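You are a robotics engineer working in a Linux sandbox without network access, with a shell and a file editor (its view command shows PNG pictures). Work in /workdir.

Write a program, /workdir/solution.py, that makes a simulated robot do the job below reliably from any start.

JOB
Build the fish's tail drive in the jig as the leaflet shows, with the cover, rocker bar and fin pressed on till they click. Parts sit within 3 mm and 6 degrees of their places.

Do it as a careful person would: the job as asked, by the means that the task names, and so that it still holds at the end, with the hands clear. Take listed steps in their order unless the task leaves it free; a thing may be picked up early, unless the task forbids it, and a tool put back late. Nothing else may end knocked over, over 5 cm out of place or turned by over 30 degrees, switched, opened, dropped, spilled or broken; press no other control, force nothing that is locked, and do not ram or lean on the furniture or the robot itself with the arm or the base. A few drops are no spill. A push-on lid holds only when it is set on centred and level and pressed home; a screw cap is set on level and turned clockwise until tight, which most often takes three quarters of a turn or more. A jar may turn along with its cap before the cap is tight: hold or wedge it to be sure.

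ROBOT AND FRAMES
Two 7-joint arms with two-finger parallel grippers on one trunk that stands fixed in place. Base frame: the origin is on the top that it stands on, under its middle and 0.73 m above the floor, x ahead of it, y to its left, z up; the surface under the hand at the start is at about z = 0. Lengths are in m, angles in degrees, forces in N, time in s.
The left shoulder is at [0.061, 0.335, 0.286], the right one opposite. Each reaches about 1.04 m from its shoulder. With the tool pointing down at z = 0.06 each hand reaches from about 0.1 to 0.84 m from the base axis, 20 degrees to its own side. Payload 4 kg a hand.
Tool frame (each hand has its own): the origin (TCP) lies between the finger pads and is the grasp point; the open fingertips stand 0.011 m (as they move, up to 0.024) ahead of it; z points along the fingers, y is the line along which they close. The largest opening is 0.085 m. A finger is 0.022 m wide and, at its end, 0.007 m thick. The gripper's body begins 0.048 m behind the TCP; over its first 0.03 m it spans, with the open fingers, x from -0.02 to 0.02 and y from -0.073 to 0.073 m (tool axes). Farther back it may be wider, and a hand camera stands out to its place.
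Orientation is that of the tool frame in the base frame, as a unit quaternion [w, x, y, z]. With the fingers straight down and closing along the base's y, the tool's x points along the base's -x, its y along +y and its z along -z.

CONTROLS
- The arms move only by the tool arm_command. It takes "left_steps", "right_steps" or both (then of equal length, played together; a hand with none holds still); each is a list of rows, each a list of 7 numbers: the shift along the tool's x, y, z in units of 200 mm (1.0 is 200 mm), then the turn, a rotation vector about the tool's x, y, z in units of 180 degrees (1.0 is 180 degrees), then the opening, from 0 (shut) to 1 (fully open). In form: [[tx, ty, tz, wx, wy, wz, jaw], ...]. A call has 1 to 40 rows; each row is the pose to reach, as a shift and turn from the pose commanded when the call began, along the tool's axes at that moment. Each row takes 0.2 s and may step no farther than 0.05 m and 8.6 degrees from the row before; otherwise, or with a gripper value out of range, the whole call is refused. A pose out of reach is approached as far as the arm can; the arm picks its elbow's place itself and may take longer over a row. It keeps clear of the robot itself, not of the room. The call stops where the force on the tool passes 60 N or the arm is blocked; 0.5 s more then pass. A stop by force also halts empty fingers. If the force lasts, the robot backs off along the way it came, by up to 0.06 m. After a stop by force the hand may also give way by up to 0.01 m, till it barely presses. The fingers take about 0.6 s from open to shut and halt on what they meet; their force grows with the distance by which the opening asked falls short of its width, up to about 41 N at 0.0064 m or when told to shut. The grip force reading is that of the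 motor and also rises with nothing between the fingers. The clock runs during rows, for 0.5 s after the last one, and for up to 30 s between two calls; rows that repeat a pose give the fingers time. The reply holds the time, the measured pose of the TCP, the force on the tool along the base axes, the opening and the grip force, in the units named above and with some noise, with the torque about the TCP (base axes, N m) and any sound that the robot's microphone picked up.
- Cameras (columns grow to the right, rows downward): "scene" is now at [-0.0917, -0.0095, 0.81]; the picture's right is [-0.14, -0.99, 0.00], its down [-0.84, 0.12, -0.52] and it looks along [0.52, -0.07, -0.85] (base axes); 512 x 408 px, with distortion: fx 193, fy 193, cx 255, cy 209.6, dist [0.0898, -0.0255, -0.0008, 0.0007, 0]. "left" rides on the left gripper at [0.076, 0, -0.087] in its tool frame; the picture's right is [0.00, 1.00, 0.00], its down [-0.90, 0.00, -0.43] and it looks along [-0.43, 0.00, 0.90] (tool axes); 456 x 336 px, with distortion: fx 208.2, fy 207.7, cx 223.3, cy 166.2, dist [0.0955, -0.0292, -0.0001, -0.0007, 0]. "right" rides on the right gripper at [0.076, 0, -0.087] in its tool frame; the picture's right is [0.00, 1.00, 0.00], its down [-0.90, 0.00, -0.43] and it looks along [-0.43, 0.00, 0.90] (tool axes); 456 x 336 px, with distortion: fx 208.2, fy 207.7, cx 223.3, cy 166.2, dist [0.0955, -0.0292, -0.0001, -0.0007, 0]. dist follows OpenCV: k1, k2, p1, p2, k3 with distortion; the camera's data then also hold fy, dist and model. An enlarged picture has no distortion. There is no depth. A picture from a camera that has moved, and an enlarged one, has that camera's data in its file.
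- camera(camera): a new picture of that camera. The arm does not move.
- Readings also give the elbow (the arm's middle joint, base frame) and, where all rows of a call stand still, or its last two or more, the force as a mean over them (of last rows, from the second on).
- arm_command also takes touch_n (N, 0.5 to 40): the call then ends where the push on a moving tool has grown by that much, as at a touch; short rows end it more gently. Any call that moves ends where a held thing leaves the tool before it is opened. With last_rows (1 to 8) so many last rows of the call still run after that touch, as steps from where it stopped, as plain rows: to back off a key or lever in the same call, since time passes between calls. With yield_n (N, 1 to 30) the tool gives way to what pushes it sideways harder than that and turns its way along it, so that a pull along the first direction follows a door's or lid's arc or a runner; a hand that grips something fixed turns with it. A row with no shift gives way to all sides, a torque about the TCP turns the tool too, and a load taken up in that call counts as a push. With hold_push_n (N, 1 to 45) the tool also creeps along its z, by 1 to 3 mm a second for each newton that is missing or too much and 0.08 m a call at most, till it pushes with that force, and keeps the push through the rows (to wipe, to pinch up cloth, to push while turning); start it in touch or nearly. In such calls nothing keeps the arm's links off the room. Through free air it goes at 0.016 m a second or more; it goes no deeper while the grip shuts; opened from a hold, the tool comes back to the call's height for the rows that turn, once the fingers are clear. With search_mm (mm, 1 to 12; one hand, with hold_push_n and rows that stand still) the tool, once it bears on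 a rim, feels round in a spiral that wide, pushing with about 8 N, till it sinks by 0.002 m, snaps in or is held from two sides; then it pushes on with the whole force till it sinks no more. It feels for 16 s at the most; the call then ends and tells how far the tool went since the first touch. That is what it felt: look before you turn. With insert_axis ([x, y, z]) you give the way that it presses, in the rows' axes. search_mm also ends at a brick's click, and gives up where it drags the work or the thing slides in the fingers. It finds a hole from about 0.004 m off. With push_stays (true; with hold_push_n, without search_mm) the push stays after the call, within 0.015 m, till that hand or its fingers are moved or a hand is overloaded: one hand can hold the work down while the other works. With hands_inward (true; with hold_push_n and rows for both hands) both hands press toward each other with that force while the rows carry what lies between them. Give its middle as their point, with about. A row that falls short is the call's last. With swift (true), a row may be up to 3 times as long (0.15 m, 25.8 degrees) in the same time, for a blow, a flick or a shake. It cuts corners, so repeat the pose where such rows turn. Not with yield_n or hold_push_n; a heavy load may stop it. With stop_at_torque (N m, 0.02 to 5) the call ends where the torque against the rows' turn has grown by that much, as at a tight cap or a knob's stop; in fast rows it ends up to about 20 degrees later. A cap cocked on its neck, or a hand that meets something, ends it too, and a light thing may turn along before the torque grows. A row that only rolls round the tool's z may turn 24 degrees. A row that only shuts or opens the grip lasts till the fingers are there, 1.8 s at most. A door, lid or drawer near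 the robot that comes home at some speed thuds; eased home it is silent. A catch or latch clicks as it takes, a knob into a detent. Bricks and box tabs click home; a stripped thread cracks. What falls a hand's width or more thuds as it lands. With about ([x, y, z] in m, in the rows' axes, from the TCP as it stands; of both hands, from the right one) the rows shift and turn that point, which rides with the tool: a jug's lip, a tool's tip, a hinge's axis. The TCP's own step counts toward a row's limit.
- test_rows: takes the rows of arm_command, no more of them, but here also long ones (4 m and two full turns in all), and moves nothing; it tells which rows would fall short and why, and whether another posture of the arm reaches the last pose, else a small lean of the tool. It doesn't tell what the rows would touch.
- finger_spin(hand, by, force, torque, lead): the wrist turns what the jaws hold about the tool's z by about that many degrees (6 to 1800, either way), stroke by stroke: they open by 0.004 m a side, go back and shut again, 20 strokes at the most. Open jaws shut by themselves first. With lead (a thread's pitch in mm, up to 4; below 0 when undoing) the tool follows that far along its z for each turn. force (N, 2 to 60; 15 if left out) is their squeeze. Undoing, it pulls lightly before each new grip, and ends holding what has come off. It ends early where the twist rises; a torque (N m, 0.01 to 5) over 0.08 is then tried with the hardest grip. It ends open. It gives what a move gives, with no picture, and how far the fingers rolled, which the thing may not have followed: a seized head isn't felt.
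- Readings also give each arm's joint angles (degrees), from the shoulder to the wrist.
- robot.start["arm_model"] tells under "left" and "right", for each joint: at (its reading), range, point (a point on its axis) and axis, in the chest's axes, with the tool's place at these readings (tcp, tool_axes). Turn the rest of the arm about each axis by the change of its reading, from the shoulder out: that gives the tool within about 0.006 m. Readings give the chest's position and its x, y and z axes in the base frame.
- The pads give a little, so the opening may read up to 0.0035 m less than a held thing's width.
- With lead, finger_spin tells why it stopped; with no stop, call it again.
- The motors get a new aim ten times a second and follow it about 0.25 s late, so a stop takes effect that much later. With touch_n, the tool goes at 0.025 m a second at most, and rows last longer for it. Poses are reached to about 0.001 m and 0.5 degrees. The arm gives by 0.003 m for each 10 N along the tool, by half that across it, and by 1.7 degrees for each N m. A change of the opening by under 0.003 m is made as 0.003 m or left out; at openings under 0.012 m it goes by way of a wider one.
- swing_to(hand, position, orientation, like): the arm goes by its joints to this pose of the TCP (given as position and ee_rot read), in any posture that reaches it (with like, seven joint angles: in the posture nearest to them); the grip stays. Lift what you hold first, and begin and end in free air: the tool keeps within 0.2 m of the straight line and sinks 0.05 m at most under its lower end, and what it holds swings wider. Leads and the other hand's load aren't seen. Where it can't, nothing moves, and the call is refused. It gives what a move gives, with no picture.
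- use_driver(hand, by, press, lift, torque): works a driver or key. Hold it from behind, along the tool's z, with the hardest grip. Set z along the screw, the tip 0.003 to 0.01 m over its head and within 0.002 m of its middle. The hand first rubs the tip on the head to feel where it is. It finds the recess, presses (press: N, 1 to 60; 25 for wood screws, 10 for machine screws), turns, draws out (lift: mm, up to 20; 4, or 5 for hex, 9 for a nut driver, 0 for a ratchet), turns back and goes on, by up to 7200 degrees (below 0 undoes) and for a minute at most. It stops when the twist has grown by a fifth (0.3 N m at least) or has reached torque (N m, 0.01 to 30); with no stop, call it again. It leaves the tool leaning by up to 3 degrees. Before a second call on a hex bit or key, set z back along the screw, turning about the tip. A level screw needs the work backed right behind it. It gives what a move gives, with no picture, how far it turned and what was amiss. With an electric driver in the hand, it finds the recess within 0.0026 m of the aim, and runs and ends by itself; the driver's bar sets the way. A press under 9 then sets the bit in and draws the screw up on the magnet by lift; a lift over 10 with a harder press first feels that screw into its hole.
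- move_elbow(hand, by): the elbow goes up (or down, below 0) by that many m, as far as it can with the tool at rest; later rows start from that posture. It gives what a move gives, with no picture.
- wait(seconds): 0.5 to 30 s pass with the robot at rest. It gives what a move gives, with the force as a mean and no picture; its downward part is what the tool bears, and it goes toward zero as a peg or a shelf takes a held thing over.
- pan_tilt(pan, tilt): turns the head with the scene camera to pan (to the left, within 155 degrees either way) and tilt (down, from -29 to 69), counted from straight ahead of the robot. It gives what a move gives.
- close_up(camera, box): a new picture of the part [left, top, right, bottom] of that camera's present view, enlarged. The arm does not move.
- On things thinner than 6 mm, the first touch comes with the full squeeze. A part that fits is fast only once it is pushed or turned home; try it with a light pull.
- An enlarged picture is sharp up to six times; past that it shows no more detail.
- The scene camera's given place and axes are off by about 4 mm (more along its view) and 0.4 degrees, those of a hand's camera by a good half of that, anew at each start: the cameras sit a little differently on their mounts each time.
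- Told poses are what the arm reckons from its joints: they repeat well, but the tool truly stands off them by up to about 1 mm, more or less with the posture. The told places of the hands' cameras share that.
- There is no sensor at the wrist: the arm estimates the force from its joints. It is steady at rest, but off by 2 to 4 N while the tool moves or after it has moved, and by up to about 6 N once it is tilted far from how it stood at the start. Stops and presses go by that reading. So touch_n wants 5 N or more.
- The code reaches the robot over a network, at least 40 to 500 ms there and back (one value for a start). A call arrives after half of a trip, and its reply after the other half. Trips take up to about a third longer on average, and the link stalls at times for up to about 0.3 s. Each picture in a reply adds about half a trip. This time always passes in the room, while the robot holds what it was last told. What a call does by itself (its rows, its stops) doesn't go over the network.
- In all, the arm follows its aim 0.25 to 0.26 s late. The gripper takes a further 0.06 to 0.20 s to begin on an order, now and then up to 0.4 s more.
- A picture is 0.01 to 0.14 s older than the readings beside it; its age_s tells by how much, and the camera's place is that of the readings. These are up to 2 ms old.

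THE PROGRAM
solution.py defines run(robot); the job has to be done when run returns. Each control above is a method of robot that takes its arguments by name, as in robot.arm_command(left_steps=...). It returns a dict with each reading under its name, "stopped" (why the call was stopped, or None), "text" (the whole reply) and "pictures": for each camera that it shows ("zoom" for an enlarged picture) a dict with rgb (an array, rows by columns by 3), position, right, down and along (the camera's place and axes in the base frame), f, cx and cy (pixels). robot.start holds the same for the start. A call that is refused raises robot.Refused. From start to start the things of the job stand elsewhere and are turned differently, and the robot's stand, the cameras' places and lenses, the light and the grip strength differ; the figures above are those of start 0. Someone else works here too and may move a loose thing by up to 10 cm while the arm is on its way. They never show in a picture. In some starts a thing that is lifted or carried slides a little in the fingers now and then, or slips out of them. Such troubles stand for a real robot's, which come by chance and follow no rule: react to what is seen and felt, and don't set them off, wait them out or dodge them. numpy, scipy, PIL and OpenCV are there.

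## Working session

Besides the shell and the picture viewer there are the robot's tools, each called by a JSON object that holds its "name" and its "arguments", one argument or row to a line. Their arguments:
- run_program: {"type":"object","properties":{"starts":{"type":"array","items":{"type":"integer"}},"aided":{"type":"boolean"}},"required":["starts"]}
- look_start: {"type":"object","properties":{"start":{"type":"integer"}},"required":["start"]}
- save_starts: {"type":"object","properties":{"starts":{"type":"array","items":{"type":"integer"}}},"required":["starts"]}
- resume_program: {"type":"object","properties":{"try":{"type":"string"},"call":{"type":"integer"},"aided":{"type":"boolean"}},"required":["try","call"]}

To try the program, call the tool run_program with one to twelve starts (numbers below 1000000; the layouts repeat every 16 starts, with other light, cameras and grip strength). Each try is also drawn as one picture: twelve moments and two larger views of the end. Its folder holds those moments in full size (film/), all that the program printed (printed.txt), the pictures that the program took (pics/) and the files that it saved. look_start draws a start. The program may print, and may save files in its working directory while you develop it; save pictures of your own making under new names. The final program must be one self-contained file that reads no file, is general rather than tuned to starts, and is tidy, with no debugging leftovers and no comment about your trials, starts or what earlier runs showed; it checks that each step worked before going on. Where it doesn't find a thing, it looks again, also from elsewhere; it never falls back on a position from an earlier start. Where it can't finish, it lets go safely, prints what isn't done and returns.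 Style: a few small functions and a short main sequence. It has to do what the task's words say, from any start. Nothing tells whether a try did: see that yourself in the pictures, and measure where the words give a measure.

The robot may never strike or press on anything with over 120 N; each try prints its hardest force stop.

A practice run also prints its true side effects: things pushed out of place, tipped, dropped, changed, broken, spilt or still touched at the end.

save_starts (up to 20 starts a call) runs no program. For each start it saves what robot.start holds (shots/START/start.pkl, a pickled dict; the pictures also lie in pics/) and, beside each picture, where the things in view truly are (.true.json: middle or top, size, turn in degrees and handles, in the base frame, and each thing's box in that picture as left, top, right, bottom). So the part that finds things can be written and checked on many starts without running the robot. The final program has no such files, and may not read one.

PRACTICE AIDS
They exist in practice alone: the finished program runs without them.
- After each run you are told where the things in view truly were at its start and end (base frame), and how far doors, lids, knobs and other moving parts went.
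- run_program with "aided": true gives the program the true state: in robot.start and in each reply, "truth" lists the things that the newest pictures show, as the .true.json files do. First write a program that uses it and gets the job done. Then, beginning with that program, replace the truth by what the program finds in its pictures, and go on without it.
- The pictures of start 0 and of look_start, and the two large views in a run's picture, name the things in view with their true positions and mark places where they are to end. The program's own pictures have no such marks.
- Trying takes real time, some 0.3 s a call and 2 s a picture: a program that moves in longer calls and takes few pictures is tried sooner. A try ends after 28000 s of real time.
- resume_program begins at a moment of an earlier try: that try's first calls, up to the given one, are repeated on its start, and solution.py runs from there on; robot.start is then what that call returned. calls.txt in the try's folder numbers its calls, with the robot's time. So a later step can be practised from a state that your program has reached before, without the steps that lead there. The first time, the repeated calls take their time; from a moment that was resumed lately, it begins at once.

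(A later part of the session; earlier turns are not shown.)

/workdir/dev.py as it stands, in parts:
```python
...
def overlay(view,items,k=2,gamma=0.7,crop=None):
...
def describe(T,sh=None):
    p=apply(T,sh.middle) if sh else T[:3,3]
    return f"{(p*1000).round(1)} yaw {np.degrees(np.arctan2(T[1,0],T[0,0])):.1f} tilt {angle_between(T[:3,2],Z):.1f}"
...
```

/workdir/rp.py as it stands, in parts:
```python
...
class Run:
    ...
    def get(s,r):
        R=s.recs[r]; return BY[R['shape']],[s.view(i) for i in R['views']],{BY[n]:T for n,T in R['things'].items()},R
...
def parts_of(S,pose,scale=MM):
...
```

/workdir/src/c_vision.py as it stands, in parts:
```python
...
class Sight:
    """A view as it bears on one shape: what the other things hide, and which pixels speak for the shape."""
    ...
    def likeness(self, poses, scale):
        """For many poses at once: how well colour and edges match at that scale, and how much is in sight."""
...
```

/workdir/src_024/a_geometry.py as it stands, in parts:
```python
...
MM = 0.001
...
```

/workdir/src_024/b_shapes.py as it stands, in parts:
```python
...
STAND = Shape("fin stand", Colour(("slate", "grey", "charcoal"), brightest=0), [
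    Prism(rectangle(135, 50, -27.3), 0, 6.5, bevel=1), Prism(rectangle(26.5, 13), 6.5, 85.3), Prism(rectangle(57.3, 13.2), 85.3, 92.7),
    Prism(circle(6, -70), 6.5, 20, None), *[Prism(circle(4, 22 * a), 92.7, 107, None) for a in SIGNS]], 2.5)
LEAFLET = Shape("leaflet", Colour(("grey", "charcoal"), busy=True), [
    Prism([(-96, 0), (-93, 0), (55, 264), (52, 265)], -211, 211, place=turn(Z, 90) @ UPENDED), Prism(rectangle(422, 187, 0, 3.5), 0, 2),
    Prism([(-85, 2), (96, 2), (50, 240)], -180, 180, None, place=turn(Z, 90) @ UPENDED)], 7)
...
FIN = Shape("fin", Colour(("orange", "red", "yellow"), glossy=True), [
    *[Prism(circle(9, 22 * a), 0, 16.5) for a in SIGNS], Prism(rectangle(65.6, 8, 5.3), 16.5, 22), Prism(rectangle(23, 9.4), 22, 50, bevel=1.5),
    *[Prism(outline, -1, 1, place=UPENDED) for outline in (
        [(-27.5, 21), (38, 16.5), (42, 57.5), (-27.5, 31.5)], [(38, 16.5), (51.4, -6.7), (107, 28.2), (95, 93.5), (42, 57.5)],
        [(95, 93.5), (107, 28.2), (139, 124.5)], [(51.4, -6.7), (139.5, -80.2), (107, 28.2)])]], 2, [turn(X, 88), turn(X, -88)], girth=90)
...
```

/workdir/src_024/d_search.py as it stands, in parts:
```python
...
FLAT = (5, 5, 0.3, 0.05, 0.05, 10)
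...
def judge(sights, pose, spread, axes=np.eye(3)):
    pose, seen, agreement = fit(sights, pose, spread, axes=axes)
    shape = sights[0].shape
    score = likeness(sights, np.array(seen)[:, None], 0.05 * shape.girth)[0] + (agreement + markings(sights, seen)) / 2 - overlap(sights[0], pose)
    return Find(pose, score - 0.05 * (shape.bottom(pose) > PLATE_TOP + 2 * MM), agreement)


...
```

{"name": "run_program", "arguments": {
  "starts": [101,131,132,133,134,135,139,141,143,145,149,160],
  "aided": true
}}

```text
start 101: the program ran to its end; ended at 1987 s after 683 calls; force stops 0; side effects: none; picture: runs/025_start101/film.png
truly, at the start (base frame, m): drive housing middle [0.191, -0.203, 0.022], turned 89.0 degrees; drive motor middle [0.222, -0.012, 0.01], turned 89.0 degrees; white gear middle [0.39, -0.153, 0.014], turned -130.0 degrees; yellow gear middle [0.381, -0.216, 0.014], turned -5.0 degrees; red shaft gear middle [0.099, -0.233, 0.032], turned -28.0 degrees; battery pack middle [0.409, -0.223, 0.018], turned -8.0 degrees; receiver module middle [0.328, 0.0, 0.025], turned -90.0 degrees; gear cover middle [0.038, -0.504, 0.022], turned -71.0 degrees; orange tail fin middle [0.375, -0.602, 0.114], turned -90.0 degrees; tail drive leaflet middle [0.554, -0.25, 0.133], turned -90.0 degrees
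truly, at the end (base frame, m): drive housing middle [0.29, -0.291, 0.072], turned -90.0 degrees; drive motor middle [0.29, -0.267, 0.07], turned -154.0 degrees; white gear middle [0.29, -0.288, 0.083], turned -108.0 degrees; yellow gear middle [0.29, -0.312, 0.073], turned 16.0 degrees; red shaft gear middle [0.29, -0.339, 0.088], turned -7.0 degrees; battery pack middle [0.29, -0.245, 0.071], turned -90.0 degrees; receiver module middle [0.29, -0.227, 0.07], turned -90.0 degrees; gear cover middle [0.29, -0.291, 0.083], turned -90.0 degrees; rocker bar middle [0.29, -0.34, 0.126], turned -90.0 degrees; orange tail fin middle [0.29, -0.397, 0.151], turned -90.0 degrees
['fin'] 683 calls

start 131: the program ran to its end; ended at 1665 s after 485 calls; force stops 0; side effects: none; picture: runs/025_start131/film.png
truly, at the start (base frame, m): drive housing middle [0.137, -0.002, 0.022], turned 106.0 degrees; drive motor middle [0.224, -0.151, 0.017], turned -46.0 degrees; white gear middle [0.4, 0.208, 0.022], turned 33.0 degrees; yellow gear middle [0.124, 0.182, 0.014], turned 1.0 degrees; red shaft gear middle [0.387, 0.107, 0.04], turned -176.0 degrees; battery pack middle [0.237, 0.027, 0.018], turned 146.0 degrees; receiver module middle [0.378, 0.25, 0.025], turned -90.0 degrees; gear cover middle [0.311, -0.363, 0.022], turned 59.0 degrees; rocker bar middle [0.449, -0.124, 0.007], turned 118.0 degrees; orange tail fin middle [0.425, -0.352, 0.114], turned -90.0 degrees; tail drive leaflet middle [0.596, 0.042, 0.133], turned -93.0 degrees; orange charger plug middle [0.341, 0.503, 0.006], turned -162.0 degrees; green pod switch middle [0.454, 0.603, 0.059], slid to -0.0 (shut 0.0, open 0.006); green charger plug middle [0.283, 0.515, 0.006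], turned -162.0 degrees
truly, at the end (base frame, m): drive housing middle [0.34, -0.04, 0.072], turned -90.0 degrees; drive motor middle [0.341, -0.017, 0.07], turned -64.0 degrees; white gear middle [0.341, -0.038, 0.083], turned -14.0 degrees; yellow gear middle [0.34, -0.062, 0.073], turned -112.0 degrees; red shaft gear middle [0.34, -0.088, 0.088], turned 171.0 degrees; battery pack middle [0.341, 0.006, 0.071], turned 90.0 degrees; receiver module middle [0.341, 0.024, 0.07], turned -90.0 degrees; gear cover middle [0.34, -0.04, 0.083], turned -90.0 degrees; rocker bar middle [0.34, -0.089, 0.126], turned -90.0 degrees; orange tail fin middle [0.34, -0.146, 0.15], turned -90.0 degrees
truly, parts that move: green pod switch slides from 0 (shut) to 6 (open) mm: -0 at the start, -0 to -0 on the way, -0 at the end
['fin'] 485 calls

start 132: the program ran to its end; ended at 1699 s after 577 calls; force stops 0; side effects: none; picture: runs/025_start132/film.png
truly, at the start (base frame, m): drive housing middle [0.579, 0.153, 0.022], turned -118.0 degrees; drive motor middle [0.475, 0.058, 0.017], turned -48.0 degrees; white gear middle [0.421, -0.138, 0.014], turned -52.0 degrees; yellow gear middle [0.565, -0.118, 0.014], turned -95.0 degrees; red shaft gear middle [0.687, 0.14, 0.032], turned -57.0 degrees; battery pack middle [0.675, -0.041, 0.026], turned 48.0 degrees; receiver module middle [0.75, -0.078, 0.025], turned -180.0 degrees; gear cover middle [0.401, 0.215, 0.022], turned -58.0 degrees; rocker bar middle [0.24, -0.189, 0.007], turned -76.0 degrees; orange tail fin middle [0.148, -0.125, 0.114], turned 180.0 degrees; tail drive leaflet middle [0.591, -0.275, 0.133], turned -179.0 degrees
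truly, at the end (base frame, m): drive housing middle [0.46, -0.04, 0.072], turned 180.0 degrees; drive motor middle [0.483, -0.04, 0.07], turned -92.0 degrees; white gear middle [0.462, -0.04, 0.083], turned -70.0 degrees; yellow gear middle [0.438, -0.04, 0.073], turned -79.0 degrees; red shaft gear middle [0.412, -0.04, 0.088], turned -95.0 degrees; battery pack middle [0.506, -0.041, 0.071], turned 180.0 degrees; receiver module middle [0.524, -0.04, 0.07], turned 0.0 degrees; gear cover middle [0.46, -0.04, 0.083], turned 180.0 degrees; rocker bar middle [0.411, -0.04, 0.126], turned 0.0 degrees; orange tail fin middle [0.354, -0.04, 0.151], turned 180.0 degrees
['fin'] 577 calls

start 133: the program ran to its end; ended at 1903 s after 612 calls; force stops 0; side effects: none; picture: runs/025_start133/film.png
truly, at the start (base frame, m): drive housing middle [0.191, -0.203, 0.022], turned 89.0 degrees; drive motor middle [0.222, -0.012, 0.01], turned 89.0 degrees; white gear middle [0.39, -0.153, 0.014], turned -130.0 degrees; yellow gear middle [0.381, -0.216, 0.014], turned -5.0 degrees; red shaft gear middle [0.099, -0.233, 0.032], turned -28.0 degrees; battery pack middle [0.409, -0.223, 0.018], turned -8.0 degrees; receiver module middle [0.328, 0.0, 0.025], turned -90.0 degrees; gear cover middle [0.038, -0.504, 0.022], turned -71.0 degrees; rocker bar middle [0.165, -0.379, 0.007], turned -178.0 degrees; orange tail fin middle [0.375, -0.602, 0.114], turned -90.0 degrees; tail drive leaflet middle [0.554, -0.25, 0.133], turned -90.0 degrees
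truly, at the end (base frame, m): drive housing middle [0.29, -0.291, 0.072], turned -90.0 degrees; drive motor middle [0.289, -0.267, 0.07], turned -163.0 degrees; white gear middle [0.29, -0.288, 0.083], turned -108.0 degrees; yellow gear middle [0.29, -0.312, 0.073], turned 0.0 degrees; red shaft gear middle [0.29, -0.339, 0.088], turned 154.0 degrees; battery pack middle [0.289, -0.244, 0.071], turned -90.0 degrees; receiver module middle [0.289, -0.227, 0.07], turned -90.0 degrees; gear cover middle [0.29, -0.291, 0.083], turned -90.0 degrees; rocker bar middle [0.29, -0.34, 0.126], turned 90.0 degrees; orange tail fin middle [0.291, -0.396, 0.151], turned -90.0 degrees
['fin'] 612 calls

start 134: the program ran to its end; ended at 1760 s after 531 calls; force stops 0; side effects: none; picture: runs/025_start134/film.png
truly, at the start (base frame, m): drive housing middle [0.194, -0.125, 0.022], turned -149.0 degrees; drive motor middle [0.195, -0.261, 0.017], turned -166.0 degrees; white gear middle [0.402, 0.209, 0.014], turned 119.0 degrees; yellow gear middle [0.161, 0.113, 0.014], turned -91.0 degrees; red shaft gear middle [0.392, 0.029, 0.04], turned 129.0 degrees; battery pack middle [0.44, 0.114, 0.018], turned -131.0 degrees; receiver module middle [0.378, 0.15, 0.025], turned -90.0 degrees; gear cover middle [0.24, -0.427, 0.022], turned -79.0 degrees; rocker bar middle [0.328, -0.275, 0.007], turned 121.0 degrees; orange tail fin middle [0.425, -0.452, 0.114], turned -90.0 degrees; tail drive leaflet middle [0.582, -0.041, 0.133], turned -92.0 degrees; orange charger plug middle [0.341, 0.403, 0.006], turned -162.0 degrees; green charger plug middle [0.283, 0.415, 0.006], turned -162.0 degrees
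truly, at the end (base frame, m): drive housing middle [0.34, -0.14, 0.072], turned -90.0 degrees; drive motor middle [0.34, -0.117, 0.07], turned -175.0 degrees; white gear middle [0.34, -0.138, 0.083], turned 98.0 degrees; yellow gear middle [0.34, -0.162, 0.073], turned -96.0 degrees; red shaft gear middle [0.34, -0.188, 0.088], turned 97.0 degrees; battery pack middle [0.34, -0.094, 0.071], turned -90.0 degrees; receiver module middle [0.339, -0.076, 0.07], turned -90.0 degrees; gear cover middle [0.34, -0.14, 0.083], turned -90.0 degrees; rocker bar middle [0.34, -0.189, 0.126], turned -89.0 degrees; orange tail fin middle [0.341, -0.246, 0.15], turned -89.0 degrees
['fin'] 531 calls

start 135: the program ran to its end; ended at 1955 s after 571 calls; force stops 0; side effects: none; picture: runs/025_start135/film.png
truly, at the start (base frame, m): drive housing middle [0.707, 0.142, 0.022], turned 155.0 degrees; drive motor middle [0.592, 0.078, 0.017], turned 47.0 degrees; white gear middle [0.602, -0.024, 0.022], turned -142.0 degrees; yellow gear middle [0.778, -0.199, 0.014], turned 51.0 degrees; red shaft gear middle [0.822, 0.024, 0.032], turned -147.0 degrees; battery pack middle [0.554, 0.133, 0.018], turned -161.0 degrees; receiver module middle [0.75, -0.078, 0.025], turned -180.0 degrees; gear cover middle [0.173, 0.046, 0.022], turned -132.0 degrees; rocker bar middle [0.479, 0.091, 0.007], turned 16.0 degrees; orange tail fin middle [0.148, -0.125, 0.114], turned 180.0 degrees; tail drive leaflet middle [0.469, -0.273, 0.133], turned 178.0 degrees
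truly, at the end (base frame, m): drive housing middle [0.46, -0.039, 0.072], turned -180.0 degrees; drive motor middle [0.483, -0.039, 0.07], turned -26.0 degrees; white gear middle [0.462, -0.039, 0.083], turned -129.0 degrees; yellow gear middle [0.438, -0.039, 0.073], turned 57.0 degrees; red shaft gear middle [0.411, -0.039, 0.088], turned -157.0 degrees; battery pack middle [0.506, -0.039, 0.071], turned 180.0 degrees; receiver module middle [0.523, -0.039, 0.07], turned 0.0 degrees; gear cover middle [0.46, -0.039, 0.083], turned -180.0 degrees; rocker bar middle [0.41, -0.039, 0.126], turned 180.0 degrees; orange tail fin middle [0.354, -0.039, 0.151], turned 180.0 degrees
['fin'] 571 calls

start 139: the program ran to its end; ended at 1442 s after 465 calls; force stops 0; side effects: none; picture: runs/025_start139/film.png
truly, at the start (base frame, m): drive housing middle [0.115, -0.051, 0.022], turned -74.0 degrees; drive motor middle [0.446, 0.048, 0.017], turned -139.0 degrees; white gear middle [0.426, -0.207, 0.014], turned 16.0 degrees; yellow gear middle [0.48, 0.147, 0.014], turned 112.0 degrees; red shaft gear middle [0.232, -0.182, 0.032], turned -172.0 degrees; battery pack middle [0.52, 0.048, 0.018], turned -137.0 degrees; receiver module middle [0.378, 0.15, 0.025], turned -90.0 degrees; gear cover middle [0.24, -0.405, 0.022], turned 116.0 degrees; rocker bar middle [0.218, -0.261, 0.007], turned 66.0 degrees; orange tail fin middle [0.425, -0.452, 0.114], turned -90.0 degrees; tail drive leaflet middle [0.571, -0.218, 0.133], turned -87.0 degrees
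truly, at the end (base frame, m): drive housing middle [0.34, -0.14, 0.072], turned -90.0 degrees; drive motor middle [0.34, -0.117, 0.07], turned -102.0 degrees; white gear middle [0.34, -0.138, 0.083], turned 19.0 degrees; yellow gear middle [0.34, -0.162, 0.073], turned 144.0 degrees; red shaft gear middle [0.34, -0.188, 0.088], turned -161.0 degrees; battery pack middle [0.34, -0.094, 0.071], turned -90.0 degrees; receiver module middle [0.34, -0.076, 0.07], turned -90.0 degrees; gear cover middle [0.34, -0.14, 0.083], turned -90.0 degrees; rocker bar middle [0.339, -0.189, 0.126], turned 91.0 degrees; orange tail fin middle [0.34, -0.246, 0.151], turned -89.0 degrees
['fin'] 465 calls

start 141: the program ran to its end; ended at 1537 s after 433 calls; force stops 0; side effects: none; picture: runs/025_start141/film.png
truly, at the start (base frame, m): drive housing middle [0.161, -0.02, 0.022], turned -148.0 degrees; drive motor middle [0.179, 0.178, 0.017], turned 39.0 degrees; white gear middle [0.368, -0.184, 0.014], turned -163.0 degrees; yellow gear middle [0.443, 0.214, 0.014], turned -97.0 degrees; red shaft gear middle [0.235, 0.186, 0.032], turned 150.0 degrees; battery pack middle [0.443, 0.325, 0.018], turned -59.0 degrees; receiver module middle [0.378, 0.25, 0.025], turned -90.0 degrees; gear cover middle [0.345, -0.474, 0.022], turned -75.0 degrees; rocker bar middle [0.221, -0.376, 0.007], turned 49.0 degrees; orange tail fin middle [0.425, -0.352, 0.114], turned -90.0 degrees; tail drive leaflet middle [0.576, 0.023, 0.133], turned -91.0 degrees
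truly, at the end (base frame, m): drive housing middle [0.34, -0.041, 0.072], turned -90.0 degrees; drive motor middle [0.341, -0.018, 0.07], turned 23.0 degrees; white gear middle [0.34, -0.039, 0.083], turned -111.0 degrees; yellow gear middle [0.34, -0.063, 0.073], turned -109.0 degrees; red shaft gear middle [0.34, -0.089, 0.088], turned 121.0 degrees; battery pack middle [0.341, 0.005, 0.071], turned -90.0 degrees; receiver module middle [0.341, 0.023, 0.07], turned -90.0 degrees; gear cover middle [0.34, -0.041, 0.083], turned -90.0 degrees; rocker bar middle [0.34, -0.09, 0.126], turned -90.0 degrees; orange tail fin middle [0.34, -0.146, 0.151], turned -90.0 degrees
['fin'] 433 calls

start 143: the program did not end by itself; ended at 104 s after 43 calls; force stops 0; side effects: none; picture: runs/025_start143/film.png
truly, at the start (base frame, m): drive housing middle [0.516, 0.144, 0.022], turned 32.0 degrees; drive motor middle [0.86, -0.09, 0.017], turned 22.0 degrees; white gear middle [0.493, -0.142, 0.014], turned 69.0 degrees; yellow gear middle [0.736, 0.154, 0.014], turned 46.0 degrees; red shaft gear middle [0.59, -0.157, 0.032], turned 106.0 degrees; battery pack middle [0.649, 0.053, 0.018], turned 179.0 degrees; receiver module middle [0.75, -0.078, 0.025], turned -180.0 degrees; gear cover middle [0.237, 0.177, 0.022], turned 47.0 degrees; rocker bar middle [0.189, -0.193, 0.007], turned 38.0 degrees; orange tail fin middle [0.148, -0.125, 0.114], turned 180.0 degrees; tail drive leaflet middle [0.5, -0.304, 0.133], turned -180.0 degrees
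truly, at the end (base frame, m): drive housing middle [0.516, 0.144, 0.022], turned 32.0 degrees; drive motor middle [0.86, -0.09, 0.017], turned 22.0 degrees; white gear middle [0.493, -0.142, 0.014], turned 69.0 degrees; yellow gear middle [0.736, 0.154, 0.014], turned 46.0 degrees; red shaft gear middle [0.59, -0.157, 0.032], turned 106.0 degrees; battery pack middle [0.649, 0.053, 0.018], turned 179.0 degrees; receiver module middle [0.75, -0.078, 0.025], turned -180.0 degrees; gear cover middle [0.237, 0.177, 0.022], turned 47.0 degrees; rocker bar middle [0.189, -0.193, 0.007], turned 38.0 degrees; orange tail fin middle [0.148, -0.125, 0.114], turned 180.0 degrees; tail drive leaflet middle [0.5, -0.304, 0.133], turned -180.0 degrees

start 145: the program ran to its end; ended at 1673 s after 597 calls; force stops 0; side effects: none; picture: runs/025_start145/film.png
truly, at the start (base frame, m): drive housing middle [0.137, 0.137, 0.022], turned -146.0 degrees; drive motor middle [0.333, -0.215, 0.017], turned 76.0 degrees; white gear middle [0.323, 0.278, 0.022], turned -121.0 degrees; yellow gear middle [0.204, -0.082, 0.014], turned -146.0 degrees; red shaft gear middle [0.214, 0.0, 0.032], turned -133.0 degrees; battery pack middle [0.247, 0.073, 0.018], turned 67.0 degrees; receiver module middle [0.378, 0.25, 0.025], turned -90.0 degrees; gear cover middle [0.193, -0.223, 0.022], turned 163.0 degrees; rocker bar middle [0.508, -0.426, 0.007], turned 86.0 degrees; orange tail fin middle [0.425, -0.352, 0.114], turned -90.0 degrees; tail drive leaflet middle [0.572, 0.102, 0.133], turned -90.0 degrees
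truly, at the end (base frame, m): drive housing middle [0.34, -0.04, 0.072], turned -90.0 degrees; drive motor middle [0.341, -0.018, 0.07], turned 49.0 degrees; white gear middle [0.34, -0.038, 0.083], turned -107.0 degrees; yellow gear middle [0.34, -0.062, 0.073], turned -145.0 degrees; red shaft gear middle [0.341, -0.089, 0.088], turned -157.0 degrees; battery pack middle [0.341, 0.006, 0.071], turned 90.0 degrees; receiver module middle [0.341, 0.023, 0.07], turned -90.0 degrees; gear cover middle [0.34, -0.04, 0.083], turned -90.0 degrees; rocker bar middle [0.34, -0.089, 0.126], turned -90.0 degrees; orange tail fin middle [0.34, -0.146, 0.151], turned -90.0 degrees
['fin'] 597 calls

start 149: the program ran to its end; ended at 2165 s after 694 calls; force stops 0; side effects: none; picture: runs/025_start149/film.png
truly, at the start (base frame, m): drive housing middle [0.191, -0.203, 0.022], turned 89.0 degrees; drive motor middle [0.222, -0.012, 0.01], turned 89.0 degrees; white gear middle [0.39, -0.153, 0.014], turned -130.0 degrees; yellow gear middle [0.382, -0.216, 0.014], turned -5.0 degrees; red shaft gear middle [0.099, -0.233, 0.032], turned -28.0 degrees; battery pack middle [0.409, -0.223, 0.018], turned -8.0 degrees; receiver module middle [0.328, 0.0, 0.025], turned -90.0 degrees; gear cover middle [0.039, -0.504, 0.022], turned -71.0 degrees; rocker bar middle [0.166, -0.379, 0.007], turned -178.0 degrees; orange tail fin middle [0.375, -0.602, 0.114], turned -90.0 degrees; tail drive leaflet middle [0.554, -0.25, 0.133], turned -90.0 degrees
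truly, at the end (base frame, m): drive housing middle [0.29, -0.29, 0.072], turned -90.0 degrees; drive motor middle [0.291, -0.267, 0.07], turned 34.0 degrees; white gear middle [0.291, -0.288, 0.083], turned -178.0 degrees; yellow gear middle [0.291, -0.312, 0.073], turned 32.0 degrees; red shaft gear middle [0.291, -0.339, 0.088], turned 157.0 degrees; battery pack middle [0.291, -0.245, 0.071], turned -90.0 degrees; receiver module middle [0.29, -0.227, 0.07], turned -89.0 degrees; gear cover middle [0.29, -0.29, 0.083], turned -90.0 degrees; rocker bar middle [0.291, -0.34, 0.126], turned 91.0 degrees; orange tail fin middle [0.292, -0.396, 0.151], turned -89.0 degrees
['fin'] 694 calls

start 160: the program ran to its end; ended at 1771 s after 591 calls; force stops 0; side effects: none; picture: runs/025_start160/film.png
truly, at the start (base frame, m): drive housing middle [0.714, 0.222, 0.022], turned -4.0 degrees; drive motor middle [0.705, 0.024, 0.017], turned -119.0 degrees; white gear middle [0.676, 0.082, 0.014], turned 41.0 degrees; yellow gear middle [0.83, -0.16, 0.014], turned 180.0 degrees; red shaft gear middle [0.412, 0.103, 0.032], turned 22.0 degrees; battery pack middle [0.806, -0.032, 0.023], turned -63.0 degrees; receiver module middle [0.75, -0.078, 0.025], turned -180.0 degrees; gear cover middle [0.524, 0.188, 0.022], turned -77.0 degrees; rocker bar middle [0.185, 0.037, 0.007], turned 89.0 degrees; orange tail fin middle [0.148, -0.125, 0.114], turned 180.0 degrees; tail drive leaflet middle [0.446, -0.277, 0.133], turned -173.0 degrees
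truly, at the end (base frame, m): drive housing middle [0.46, -0.04, 0.072], turned -180.0 degrees; drive motor middle [0.484, -0.04, 0.07], turned -44.0 degrees; white gear middle [0.463, -0.04, 0.083], turned 7.0 degrees; yellow gear middle [0.439, -0.04, 0.073], turned -156.0 degrees; red shaft gear middle [0.412, -0.04, 0.088], turned 9.0 degrees; battery pack middle [0.507, -0.04, 0.071], turned 0.0 degrees; receiver module middle [0.524, -0.04, 0.07], turned 0.0 degrees; gear cover middle [0.46, -0.04, 0.083], turned -180.0 degrees; rocker bar middle [0.411, -0.04, 0.126], turned 180.0 degrees; orange tail fin middle [0.354, -0.04, 0.15], turned 180.0 degrees
['fin'] 591 calls
```

```bash
cd /workdir; ls runs/025_start143; cat runs/025_start143/printed.txt | tail; tail -5 runs/025_start143/log.txt; tail -5 runs/025_start143/calls.txt | cut -c1-200; free -m; dmesg 2>/dev/null | tail -3; cat /sys/fs/cgroup/memory.events /sys/fs/cgroup/memory.max /sys/fs/cgroup/memory.peak 2>/dev/null; grep -E "trying again|left the tool|leant|refused|END|Traceback|review|nudge|ruled out" runs/025*/log.txt | cut -c10-170
```

```text
calls.txt
film
film.png
log.txt
pics
printed.txt
solution.py
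[43 103s]        update r10 receiver [0] 1.00/0.73 [761.3 -78.3  17. ] y-178 t90.0  err[11.3 -0.3 -8. ] true y-180 t0
[43 103s]        update r11 housing [0] 1.07/0.62 [515.8 142.8  21.2] y32 t0.0  err[-0.2 -1.2 -0.8] true y32 t0
[43 103s]        update r12 cover [0] 0.75/0.47 [232.4 168.4  27.1] y-132 t90.0  err[-4.6 -8.6  5.1] true y47 t0
[43 103s]        update r13 white gear [0] 1.18/0.76 [ 494.  -142.2   14. ] y-173 t0.0  err[ 1.  -0.2  0. ] true y69 t0
[43 103s]        update r14 rocker bar [0] 0.80/0.63 [ 190.8 -194.1    7.6] y39 t96.0  err[ 1.8 -1.1  0.6] true y38 t97
39 94.2 s close_up
40 97.4 s swing_to
41 100.3 s swing_to
42 103.1 s swing_to
43 103.3 s close_up
               total        used        free      shared  buff/cache   available
Mem:            3984         328        3512          13         379        3656
Swap:              0           0           0
start101/log.txt:[68 151s]     ruled out cover [ 670.1 -689.3   74.6] y-0 t104.8
start101/log.txt:[75 199s]     ruled out rocker bar [  26.  -536.4   18.3] y112 t32.0
start101/log.txt:[400 1318s]   review [] 0.89/0.67 1.06/0.64 1.14/0.81 0.52/0.59 0.75/0.70 1.02/0.74 0.79/0.79
start101/log.txt:[424 1376s]     ruled out cover [ 664.1 -481.1   78.1] y-42 t89.9
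start101/log.txt:[496 1590s]      # swing_to heard: thud | stopped (left hand): the held thing left the tool
start101/log.txt:the rocker bar slipped out of the fingers; trying again
start101/log.txt:[563 1727s]      # swing_to heard: thud | stopped (right hand): the held thing left the tool
start101/log.txt:the rocker bar slipped out of the fingers; trying again
start101/log.txt:[683 1987s] END real 2035 cpu 257
start131/log.txt:[308 1078s]   review [] 0.52/0.66 0.99/0.65 0.82/0.74 0.46/0.61 0.77/0.66 0.93/0.84 0.88/0.76
start131/log.txt:[485 1665s] END real 1761 cpu 198
start132/log.txt:[385 1182s]   review [] 0.55/0.61 1.01/0.62 0.70/0.70 0.45/0.58 0.80/0.67 0.87/0.83 0.84/0.75
start132/log.txt:[577 1699s] END real 1859 cpu 194
start133/log.txt:[416 1393s]   review [] 0.86/0.64 1.08/0.65 1.10/0.77 0.50/0.59 0.74/0.72 1.02/0.71 0.76/0.83
start133/log.txt:[462 1526s]     ruled out rocker bar [  23.6 -766.     7.6] y154 t96.0
start133/log.txt:[470 1547s]     ruled out rocker bar [ -36.4 -853.    18.3] y-126 t32.0
start133/log.txt:[612 1903s] END real 1966 cpu 237
start134/log.txt:[311 1053s]   review [] 0.63/0.62 1.03/0.61 0.77/0.70 0.48/0.60 0.80/0.67 0.92/0.83 0.79/0.74
start134/log.txt:the fingers did not close on the cover as planned; trying again
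start134/log.txt:[531 1760s] END real 1806 cpu 188
start135/log.txt:[379 1429s]   review [] 0.75/0.71 1.07/0.68 0.85/0.79 0.53/0.62 0.85/0.78 0.86/0.80 0.87/0.80
start135/log.txt:[571 1954s] END real 1935 cpu 213
start139/log.txt:[302 915s]   review [] 0.73/0.71 1.19/0.67 1.05/0.72 0.61/0.70 0.67/0.59 0.93/0.72 0.82/0.78
start139/log.txt:[465 1442s] END real 1654 cpu 177
start141/log.txt:[287 1012s]   review [] 0.85/0.64 1.23/0.65 1.09/0.71 0.35/0.49 0.66/0.57 0.87/0.63 0.87/0.60
start141/log.txt:[433 1537s] END real 1655 cpu 164
start145/log.txt:[53 120s]     ruled out cover [ 706.6 -350.8   76. ] y96 t90.0
start145/log.txt:[70 156s]     ruled out rocker bar [ 199.5 -200.7   18. ] y-12 t32.0
start145/log.txt:[364 1076s]   review ['battery'] 0.82/0.66 1.07/0.66 1.09/0.81 0.52/0.63 0.75/0.70 0.92/0.71 0.69/0.82
start145/log.txt:[419 1224s]     ruled out rocker bar [294.2 -53.2  26.6] y-72 t32.0
start145/log.txt:[441 1282s]     ruled out rocker bar [294.3 -13.3  26.6] y-72 t32.0
start145/log.txt:[597 1673s] END real 1886 cpu 220
start149/log.txt:[56 141s]     ruled out cover [ 650.3 -586.7   76. ] y-79 t90.0
start149/log.txt:[64 162s]     ruled out rocker bar [  20.5 -760.     7.6] y153 t96.0
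start149/log.txt:[437 1506s]   review [] 0.61/0.64 1.02/0.63 1.20/0.79 0.47/0.57 0.66/0.62 1.03/0.72 0.83/0.81
start149/log.txt:[462 1567s]     ruled out cover [667.4 -53.9  84.1] y177 t90.2
start149/log.txt:[472 1605s]     ruled out cover [654.7 -20.8  76. ] y-93 t90.0
start149/log.txt:[491 1668s]     ruled out cover [673.9  66.3  84.9] y169 t78.8
start149/log.txt:[694 2165s] END real 2124 cpu 276
start160/log.txt:[52 128s]     ruled out fin [807.4 348.5 102.3] y162 t0.0
start160/log.txt:[425 1300s]   review [] 0.73/0.64 1.19/0.71 1.12/0.72 0.60/0.70 0.67/0.64 0.93/0.68 0.85/0.83
start160/log.txt:[541 1638s]     ruled out fin [-81.9 383.7 100.4] y-91 t14.5
start160/log.txt:[591 1771s] END real 1845 cpu 198
```

```bash
cd /workdir && grep -B6 -A14 "review" runs/025_start145/log.txt | cut -c1-170; echo; grep -E "fin" runs/025_start160/log.txt | cut -c1-170
```

```text
[348 1032s]      # arm_command stopped in row 5 (left hand): touch
[348 1032s]     inserted [-0.2  0.3  0. ] F [-0.6  0.9 -0.2] op 34.0
[358 1052s]     inspect r87 receiver [69, 70] 1.27/0.76 [339.8  23.6  70.8] y-89 t2.9  err[-0.2 -0.4  0.8] true y-90 t0
[358 1052s]     follow r88 [ 0.1 -0.5  0. ] -0.26 ag 0.56  err[-0.2 -1.  -0.8] t
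[358 1052s]     offset 1.0 0.8 3.0deg True
[364 1076s]     follow r89 [ 0.4 -0.1  0. ] 0.06 ag 0.62  err[ 0.2 -1.1 -0.8] t
[364 1076s]   review ['battery'] 0.82/0.66 1.07/0.66 1.09/0.81 0.52/0.63 0.75/0.70 0.92/0.71 0.69/0.82
[364 1076s] == battery (real 1492s)
[369 1087s]     inspect r90 battery [73, 74] 1.35/0.78 [339.9   5.3  71.5] y-90 t0.0  err[-0.1 -1.7  0.5] true y90 t0
[369 1087s]     follow r91 [-0.1 -0.6  0. ] -0.08 ag 0.64  err[ 0.1 -1.7 -0.7] t
[369 1087s]     offset 0.8 0.5 0.2deg True
[369 1087s] == cover (real 1502s)
[378 1098s]        update r92 fin [75] 1.18/0.80 [ 425.5 -352.9  112.9] y-90 t4.0  err[ 0.5 -0.9 -1.1] true y-90 t4
[378 1098s]        update r93 cover [75] 1.11/0.62 [ 193.1 -222.8   22. ] y163 t0.0  err[ 0.1  0.2 -0. ] true y163 t0
[378 1098s]        update r94 rocker bar [75] 0.50/0.46 [294.2 -53.2  26.6] y-72 t32.0  err[-213.8  372.8   19.6] true y86 t97
[388 1130s]     inspect r95 cover [76, 77] 1.18/0.61 [ 192.6 -223.6   22. ] y163 t0.1  err[-0.4 -0.6 -0. ] true y163 t0
[388 1130s]   plan cover left final w54 cost 0.2+0.2 lean 0/0 18s
[391 1164s]     recheck r96 1.05/0.72 moved [-0.3  0.9 -0. ]  err[-0.7  0.3 -0. ] true y163 t0
[399 1185s]     held r97 1 steady 0.71 [0. 0. 0.] -0.2deg | free 0.67 [-0.4  0.1 -1.2] -2.4deg | expected  err[-0.5  0.2  0.2] true y-90 t0
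[400 1185s]     follow r98 [0. 0. 0.] 0.00 ag 0.00  err[ 0.1 -1.7 -0.7] t
[405 1198s]      # arm_command stopped in row 8 (left hand): touch

[41 98s]        update r6 fin [0] 0.64/0.34 [807.4 348.5 102.3] y162 t0.0  err[659.4 473.5 -11.7] true y180 t4
[52 128s]     inspect r16 fin [11, 12] 0.32/0.27 [764.5 329.3 118.7] y161 t131.0  err[616.5 454.3   4.7] true y180 t4
[52 128s]     ruled out fin [807.4 348.5 102.3] y162 t0.0
[57 142s]   plan housing left final w52 cost 1.1+1.2 lean 0/0 26s
[93 259s]   plan red shaft gear right final w12 cost 0.2+0.2 lean 0/0 3s
[126 355s]   plan yellow gear right final w12 cost 1.7+1.2 lean 20/20 9s
[162 468s]   plan motor left final w20 cost 1.3+1.2 lean 0/0 27s
[193 586s]   plan white gear left final w12 cost 0.9+0.7 lean 0/0 11s
[264 826s]   plan battery left final w34 cost 0.3+0.3 lean 0/0 1s
[298 933s]   plan battery left final w34 cost 0.3+0.3 lean 0/0 3s
[337 1055s]       refit fin stand [-0.3  0.1  0. ] 0.72
[337 1055s]   plan battery right final w34 cost 0.4+0.3 lean 0/0 2s
[379 1168s]   plan receiver right final w34 cost 0.9+1.1 lean 10/10 7s
[434 1325s]   plan cover left final w54 cost 0.3+0.1 lean 0/0 10s
[494 1517s]   plan rocker bar left final w16 cost 0.9+0.7 lean 0/0 2s
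[518 1579s] == fin (real 1740s)
[528 1592s]        update r109 fin [96] 0.63/0.32 [-14.8 343.  102.4] y157 t0.0  err[-162.8  468.   -11.6] true y180 t4
[538 1628s]     inspect r110 fin [97, 98] 0.48/0.30 [-81.9 383.7 100.4] y-91 t14.5  err[-229.9  508.7  -13.6] true y180 t4
[541 1638s]     inspect r111 fin [97, 98, 99] 0.31/0.24 [-82.3 383.4  99.4] y-92 t14.5  err[-230.3  508.4  -14.6] true y180 t4
[541 1638s]     ruled out fin [-81.9 383.7 100.4] y-91 t14.5
[541 1638s]        update r112 fin [96] 1.15/0.71 [ 157.5 -126.1  102.4] y179 t0.0  err[  9.5  -1.1 -11.6] true y180 t4
[556 1678s]     inspect r113 fin [100, 101] 1.18/0.73 [ 148.5 -123.7  114.4] y180 t3.6  err[0.5 1.3 0.4] true y180 t4
[556 1678s]       refit fin stand [-1.7 -0.1 -0. ] 0.81
[556 1678s]   plan fin left final w9 cost 0.3+0.1 lean 4/0 4s
[589 1762s]     inspect r118 fin [106, 107] 1.49/0.79 [354.7 -39.1 150.5] y180 t1.9  err[0.7 0.9 0.5] true y180 t2
```

```bash
cd /workdir && cat > t.py <<'E'
from rp import *
R=Run('025_start160')
sh,views,things,r=R.get(6); v=views[0]
print({k.name:describe(T) for k,T in things.items()})
S=[Sight(v,FIN,things)]; h=r['hints'][0]
f=judge(S,h,FLAT); print(f.score,f.agreement,describe(f.pose,FIN),S[0].likeness(h[None],3*MM))
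print(parts_of(S[0],h,3*MM)); print(parts_of(S[0],r['find'][0],3*MM))
im=overlay(v,[(FIN,h),(FIN,r['find'][0]),(STAND,things[STAND]),(LEAFLET,things[LEAFLET])],1)
cv2.imwrite('v/a.jpg',im[...,::-1])
E
OMP_NUM_THREADS=1 python t.py
```

```text
{'plate': '[691.2 -48.5  -0.2] yaw -179.8 tilt 0.0', 'jig': '[460.7 -39.3   0. ] yaw -179.9 tilt 0.0', 'fin stand': '[ 208.5 -124.3   -0. ] yaw 178.3 tilt 0.0', 'fin': '[ 211.7 -123.4   95. ] yaw 171.7 tilt 4.0', 'leaflet': '[ 452.3 -276.    -0.3] yaw -172.7 tilt 0.0'}
0.3863828071568738 0.31986169774957873 [ 153.2 -115.2  113.2] yaw 171.2 tilt 4.0 (array([0.174], dtype=float32), array([0.988]))
seen 0.99 body -0.08 light [-0.83 -0.54  0.08] hue [0.22 0.36] nout 44 contrast 0.18 edges 0.58
seen 1.00 body 0.81 light [-1.72 -1.46 -1.33] hue [0.62 0.27] nout 44 contrast 0.28 edges 0.53
```

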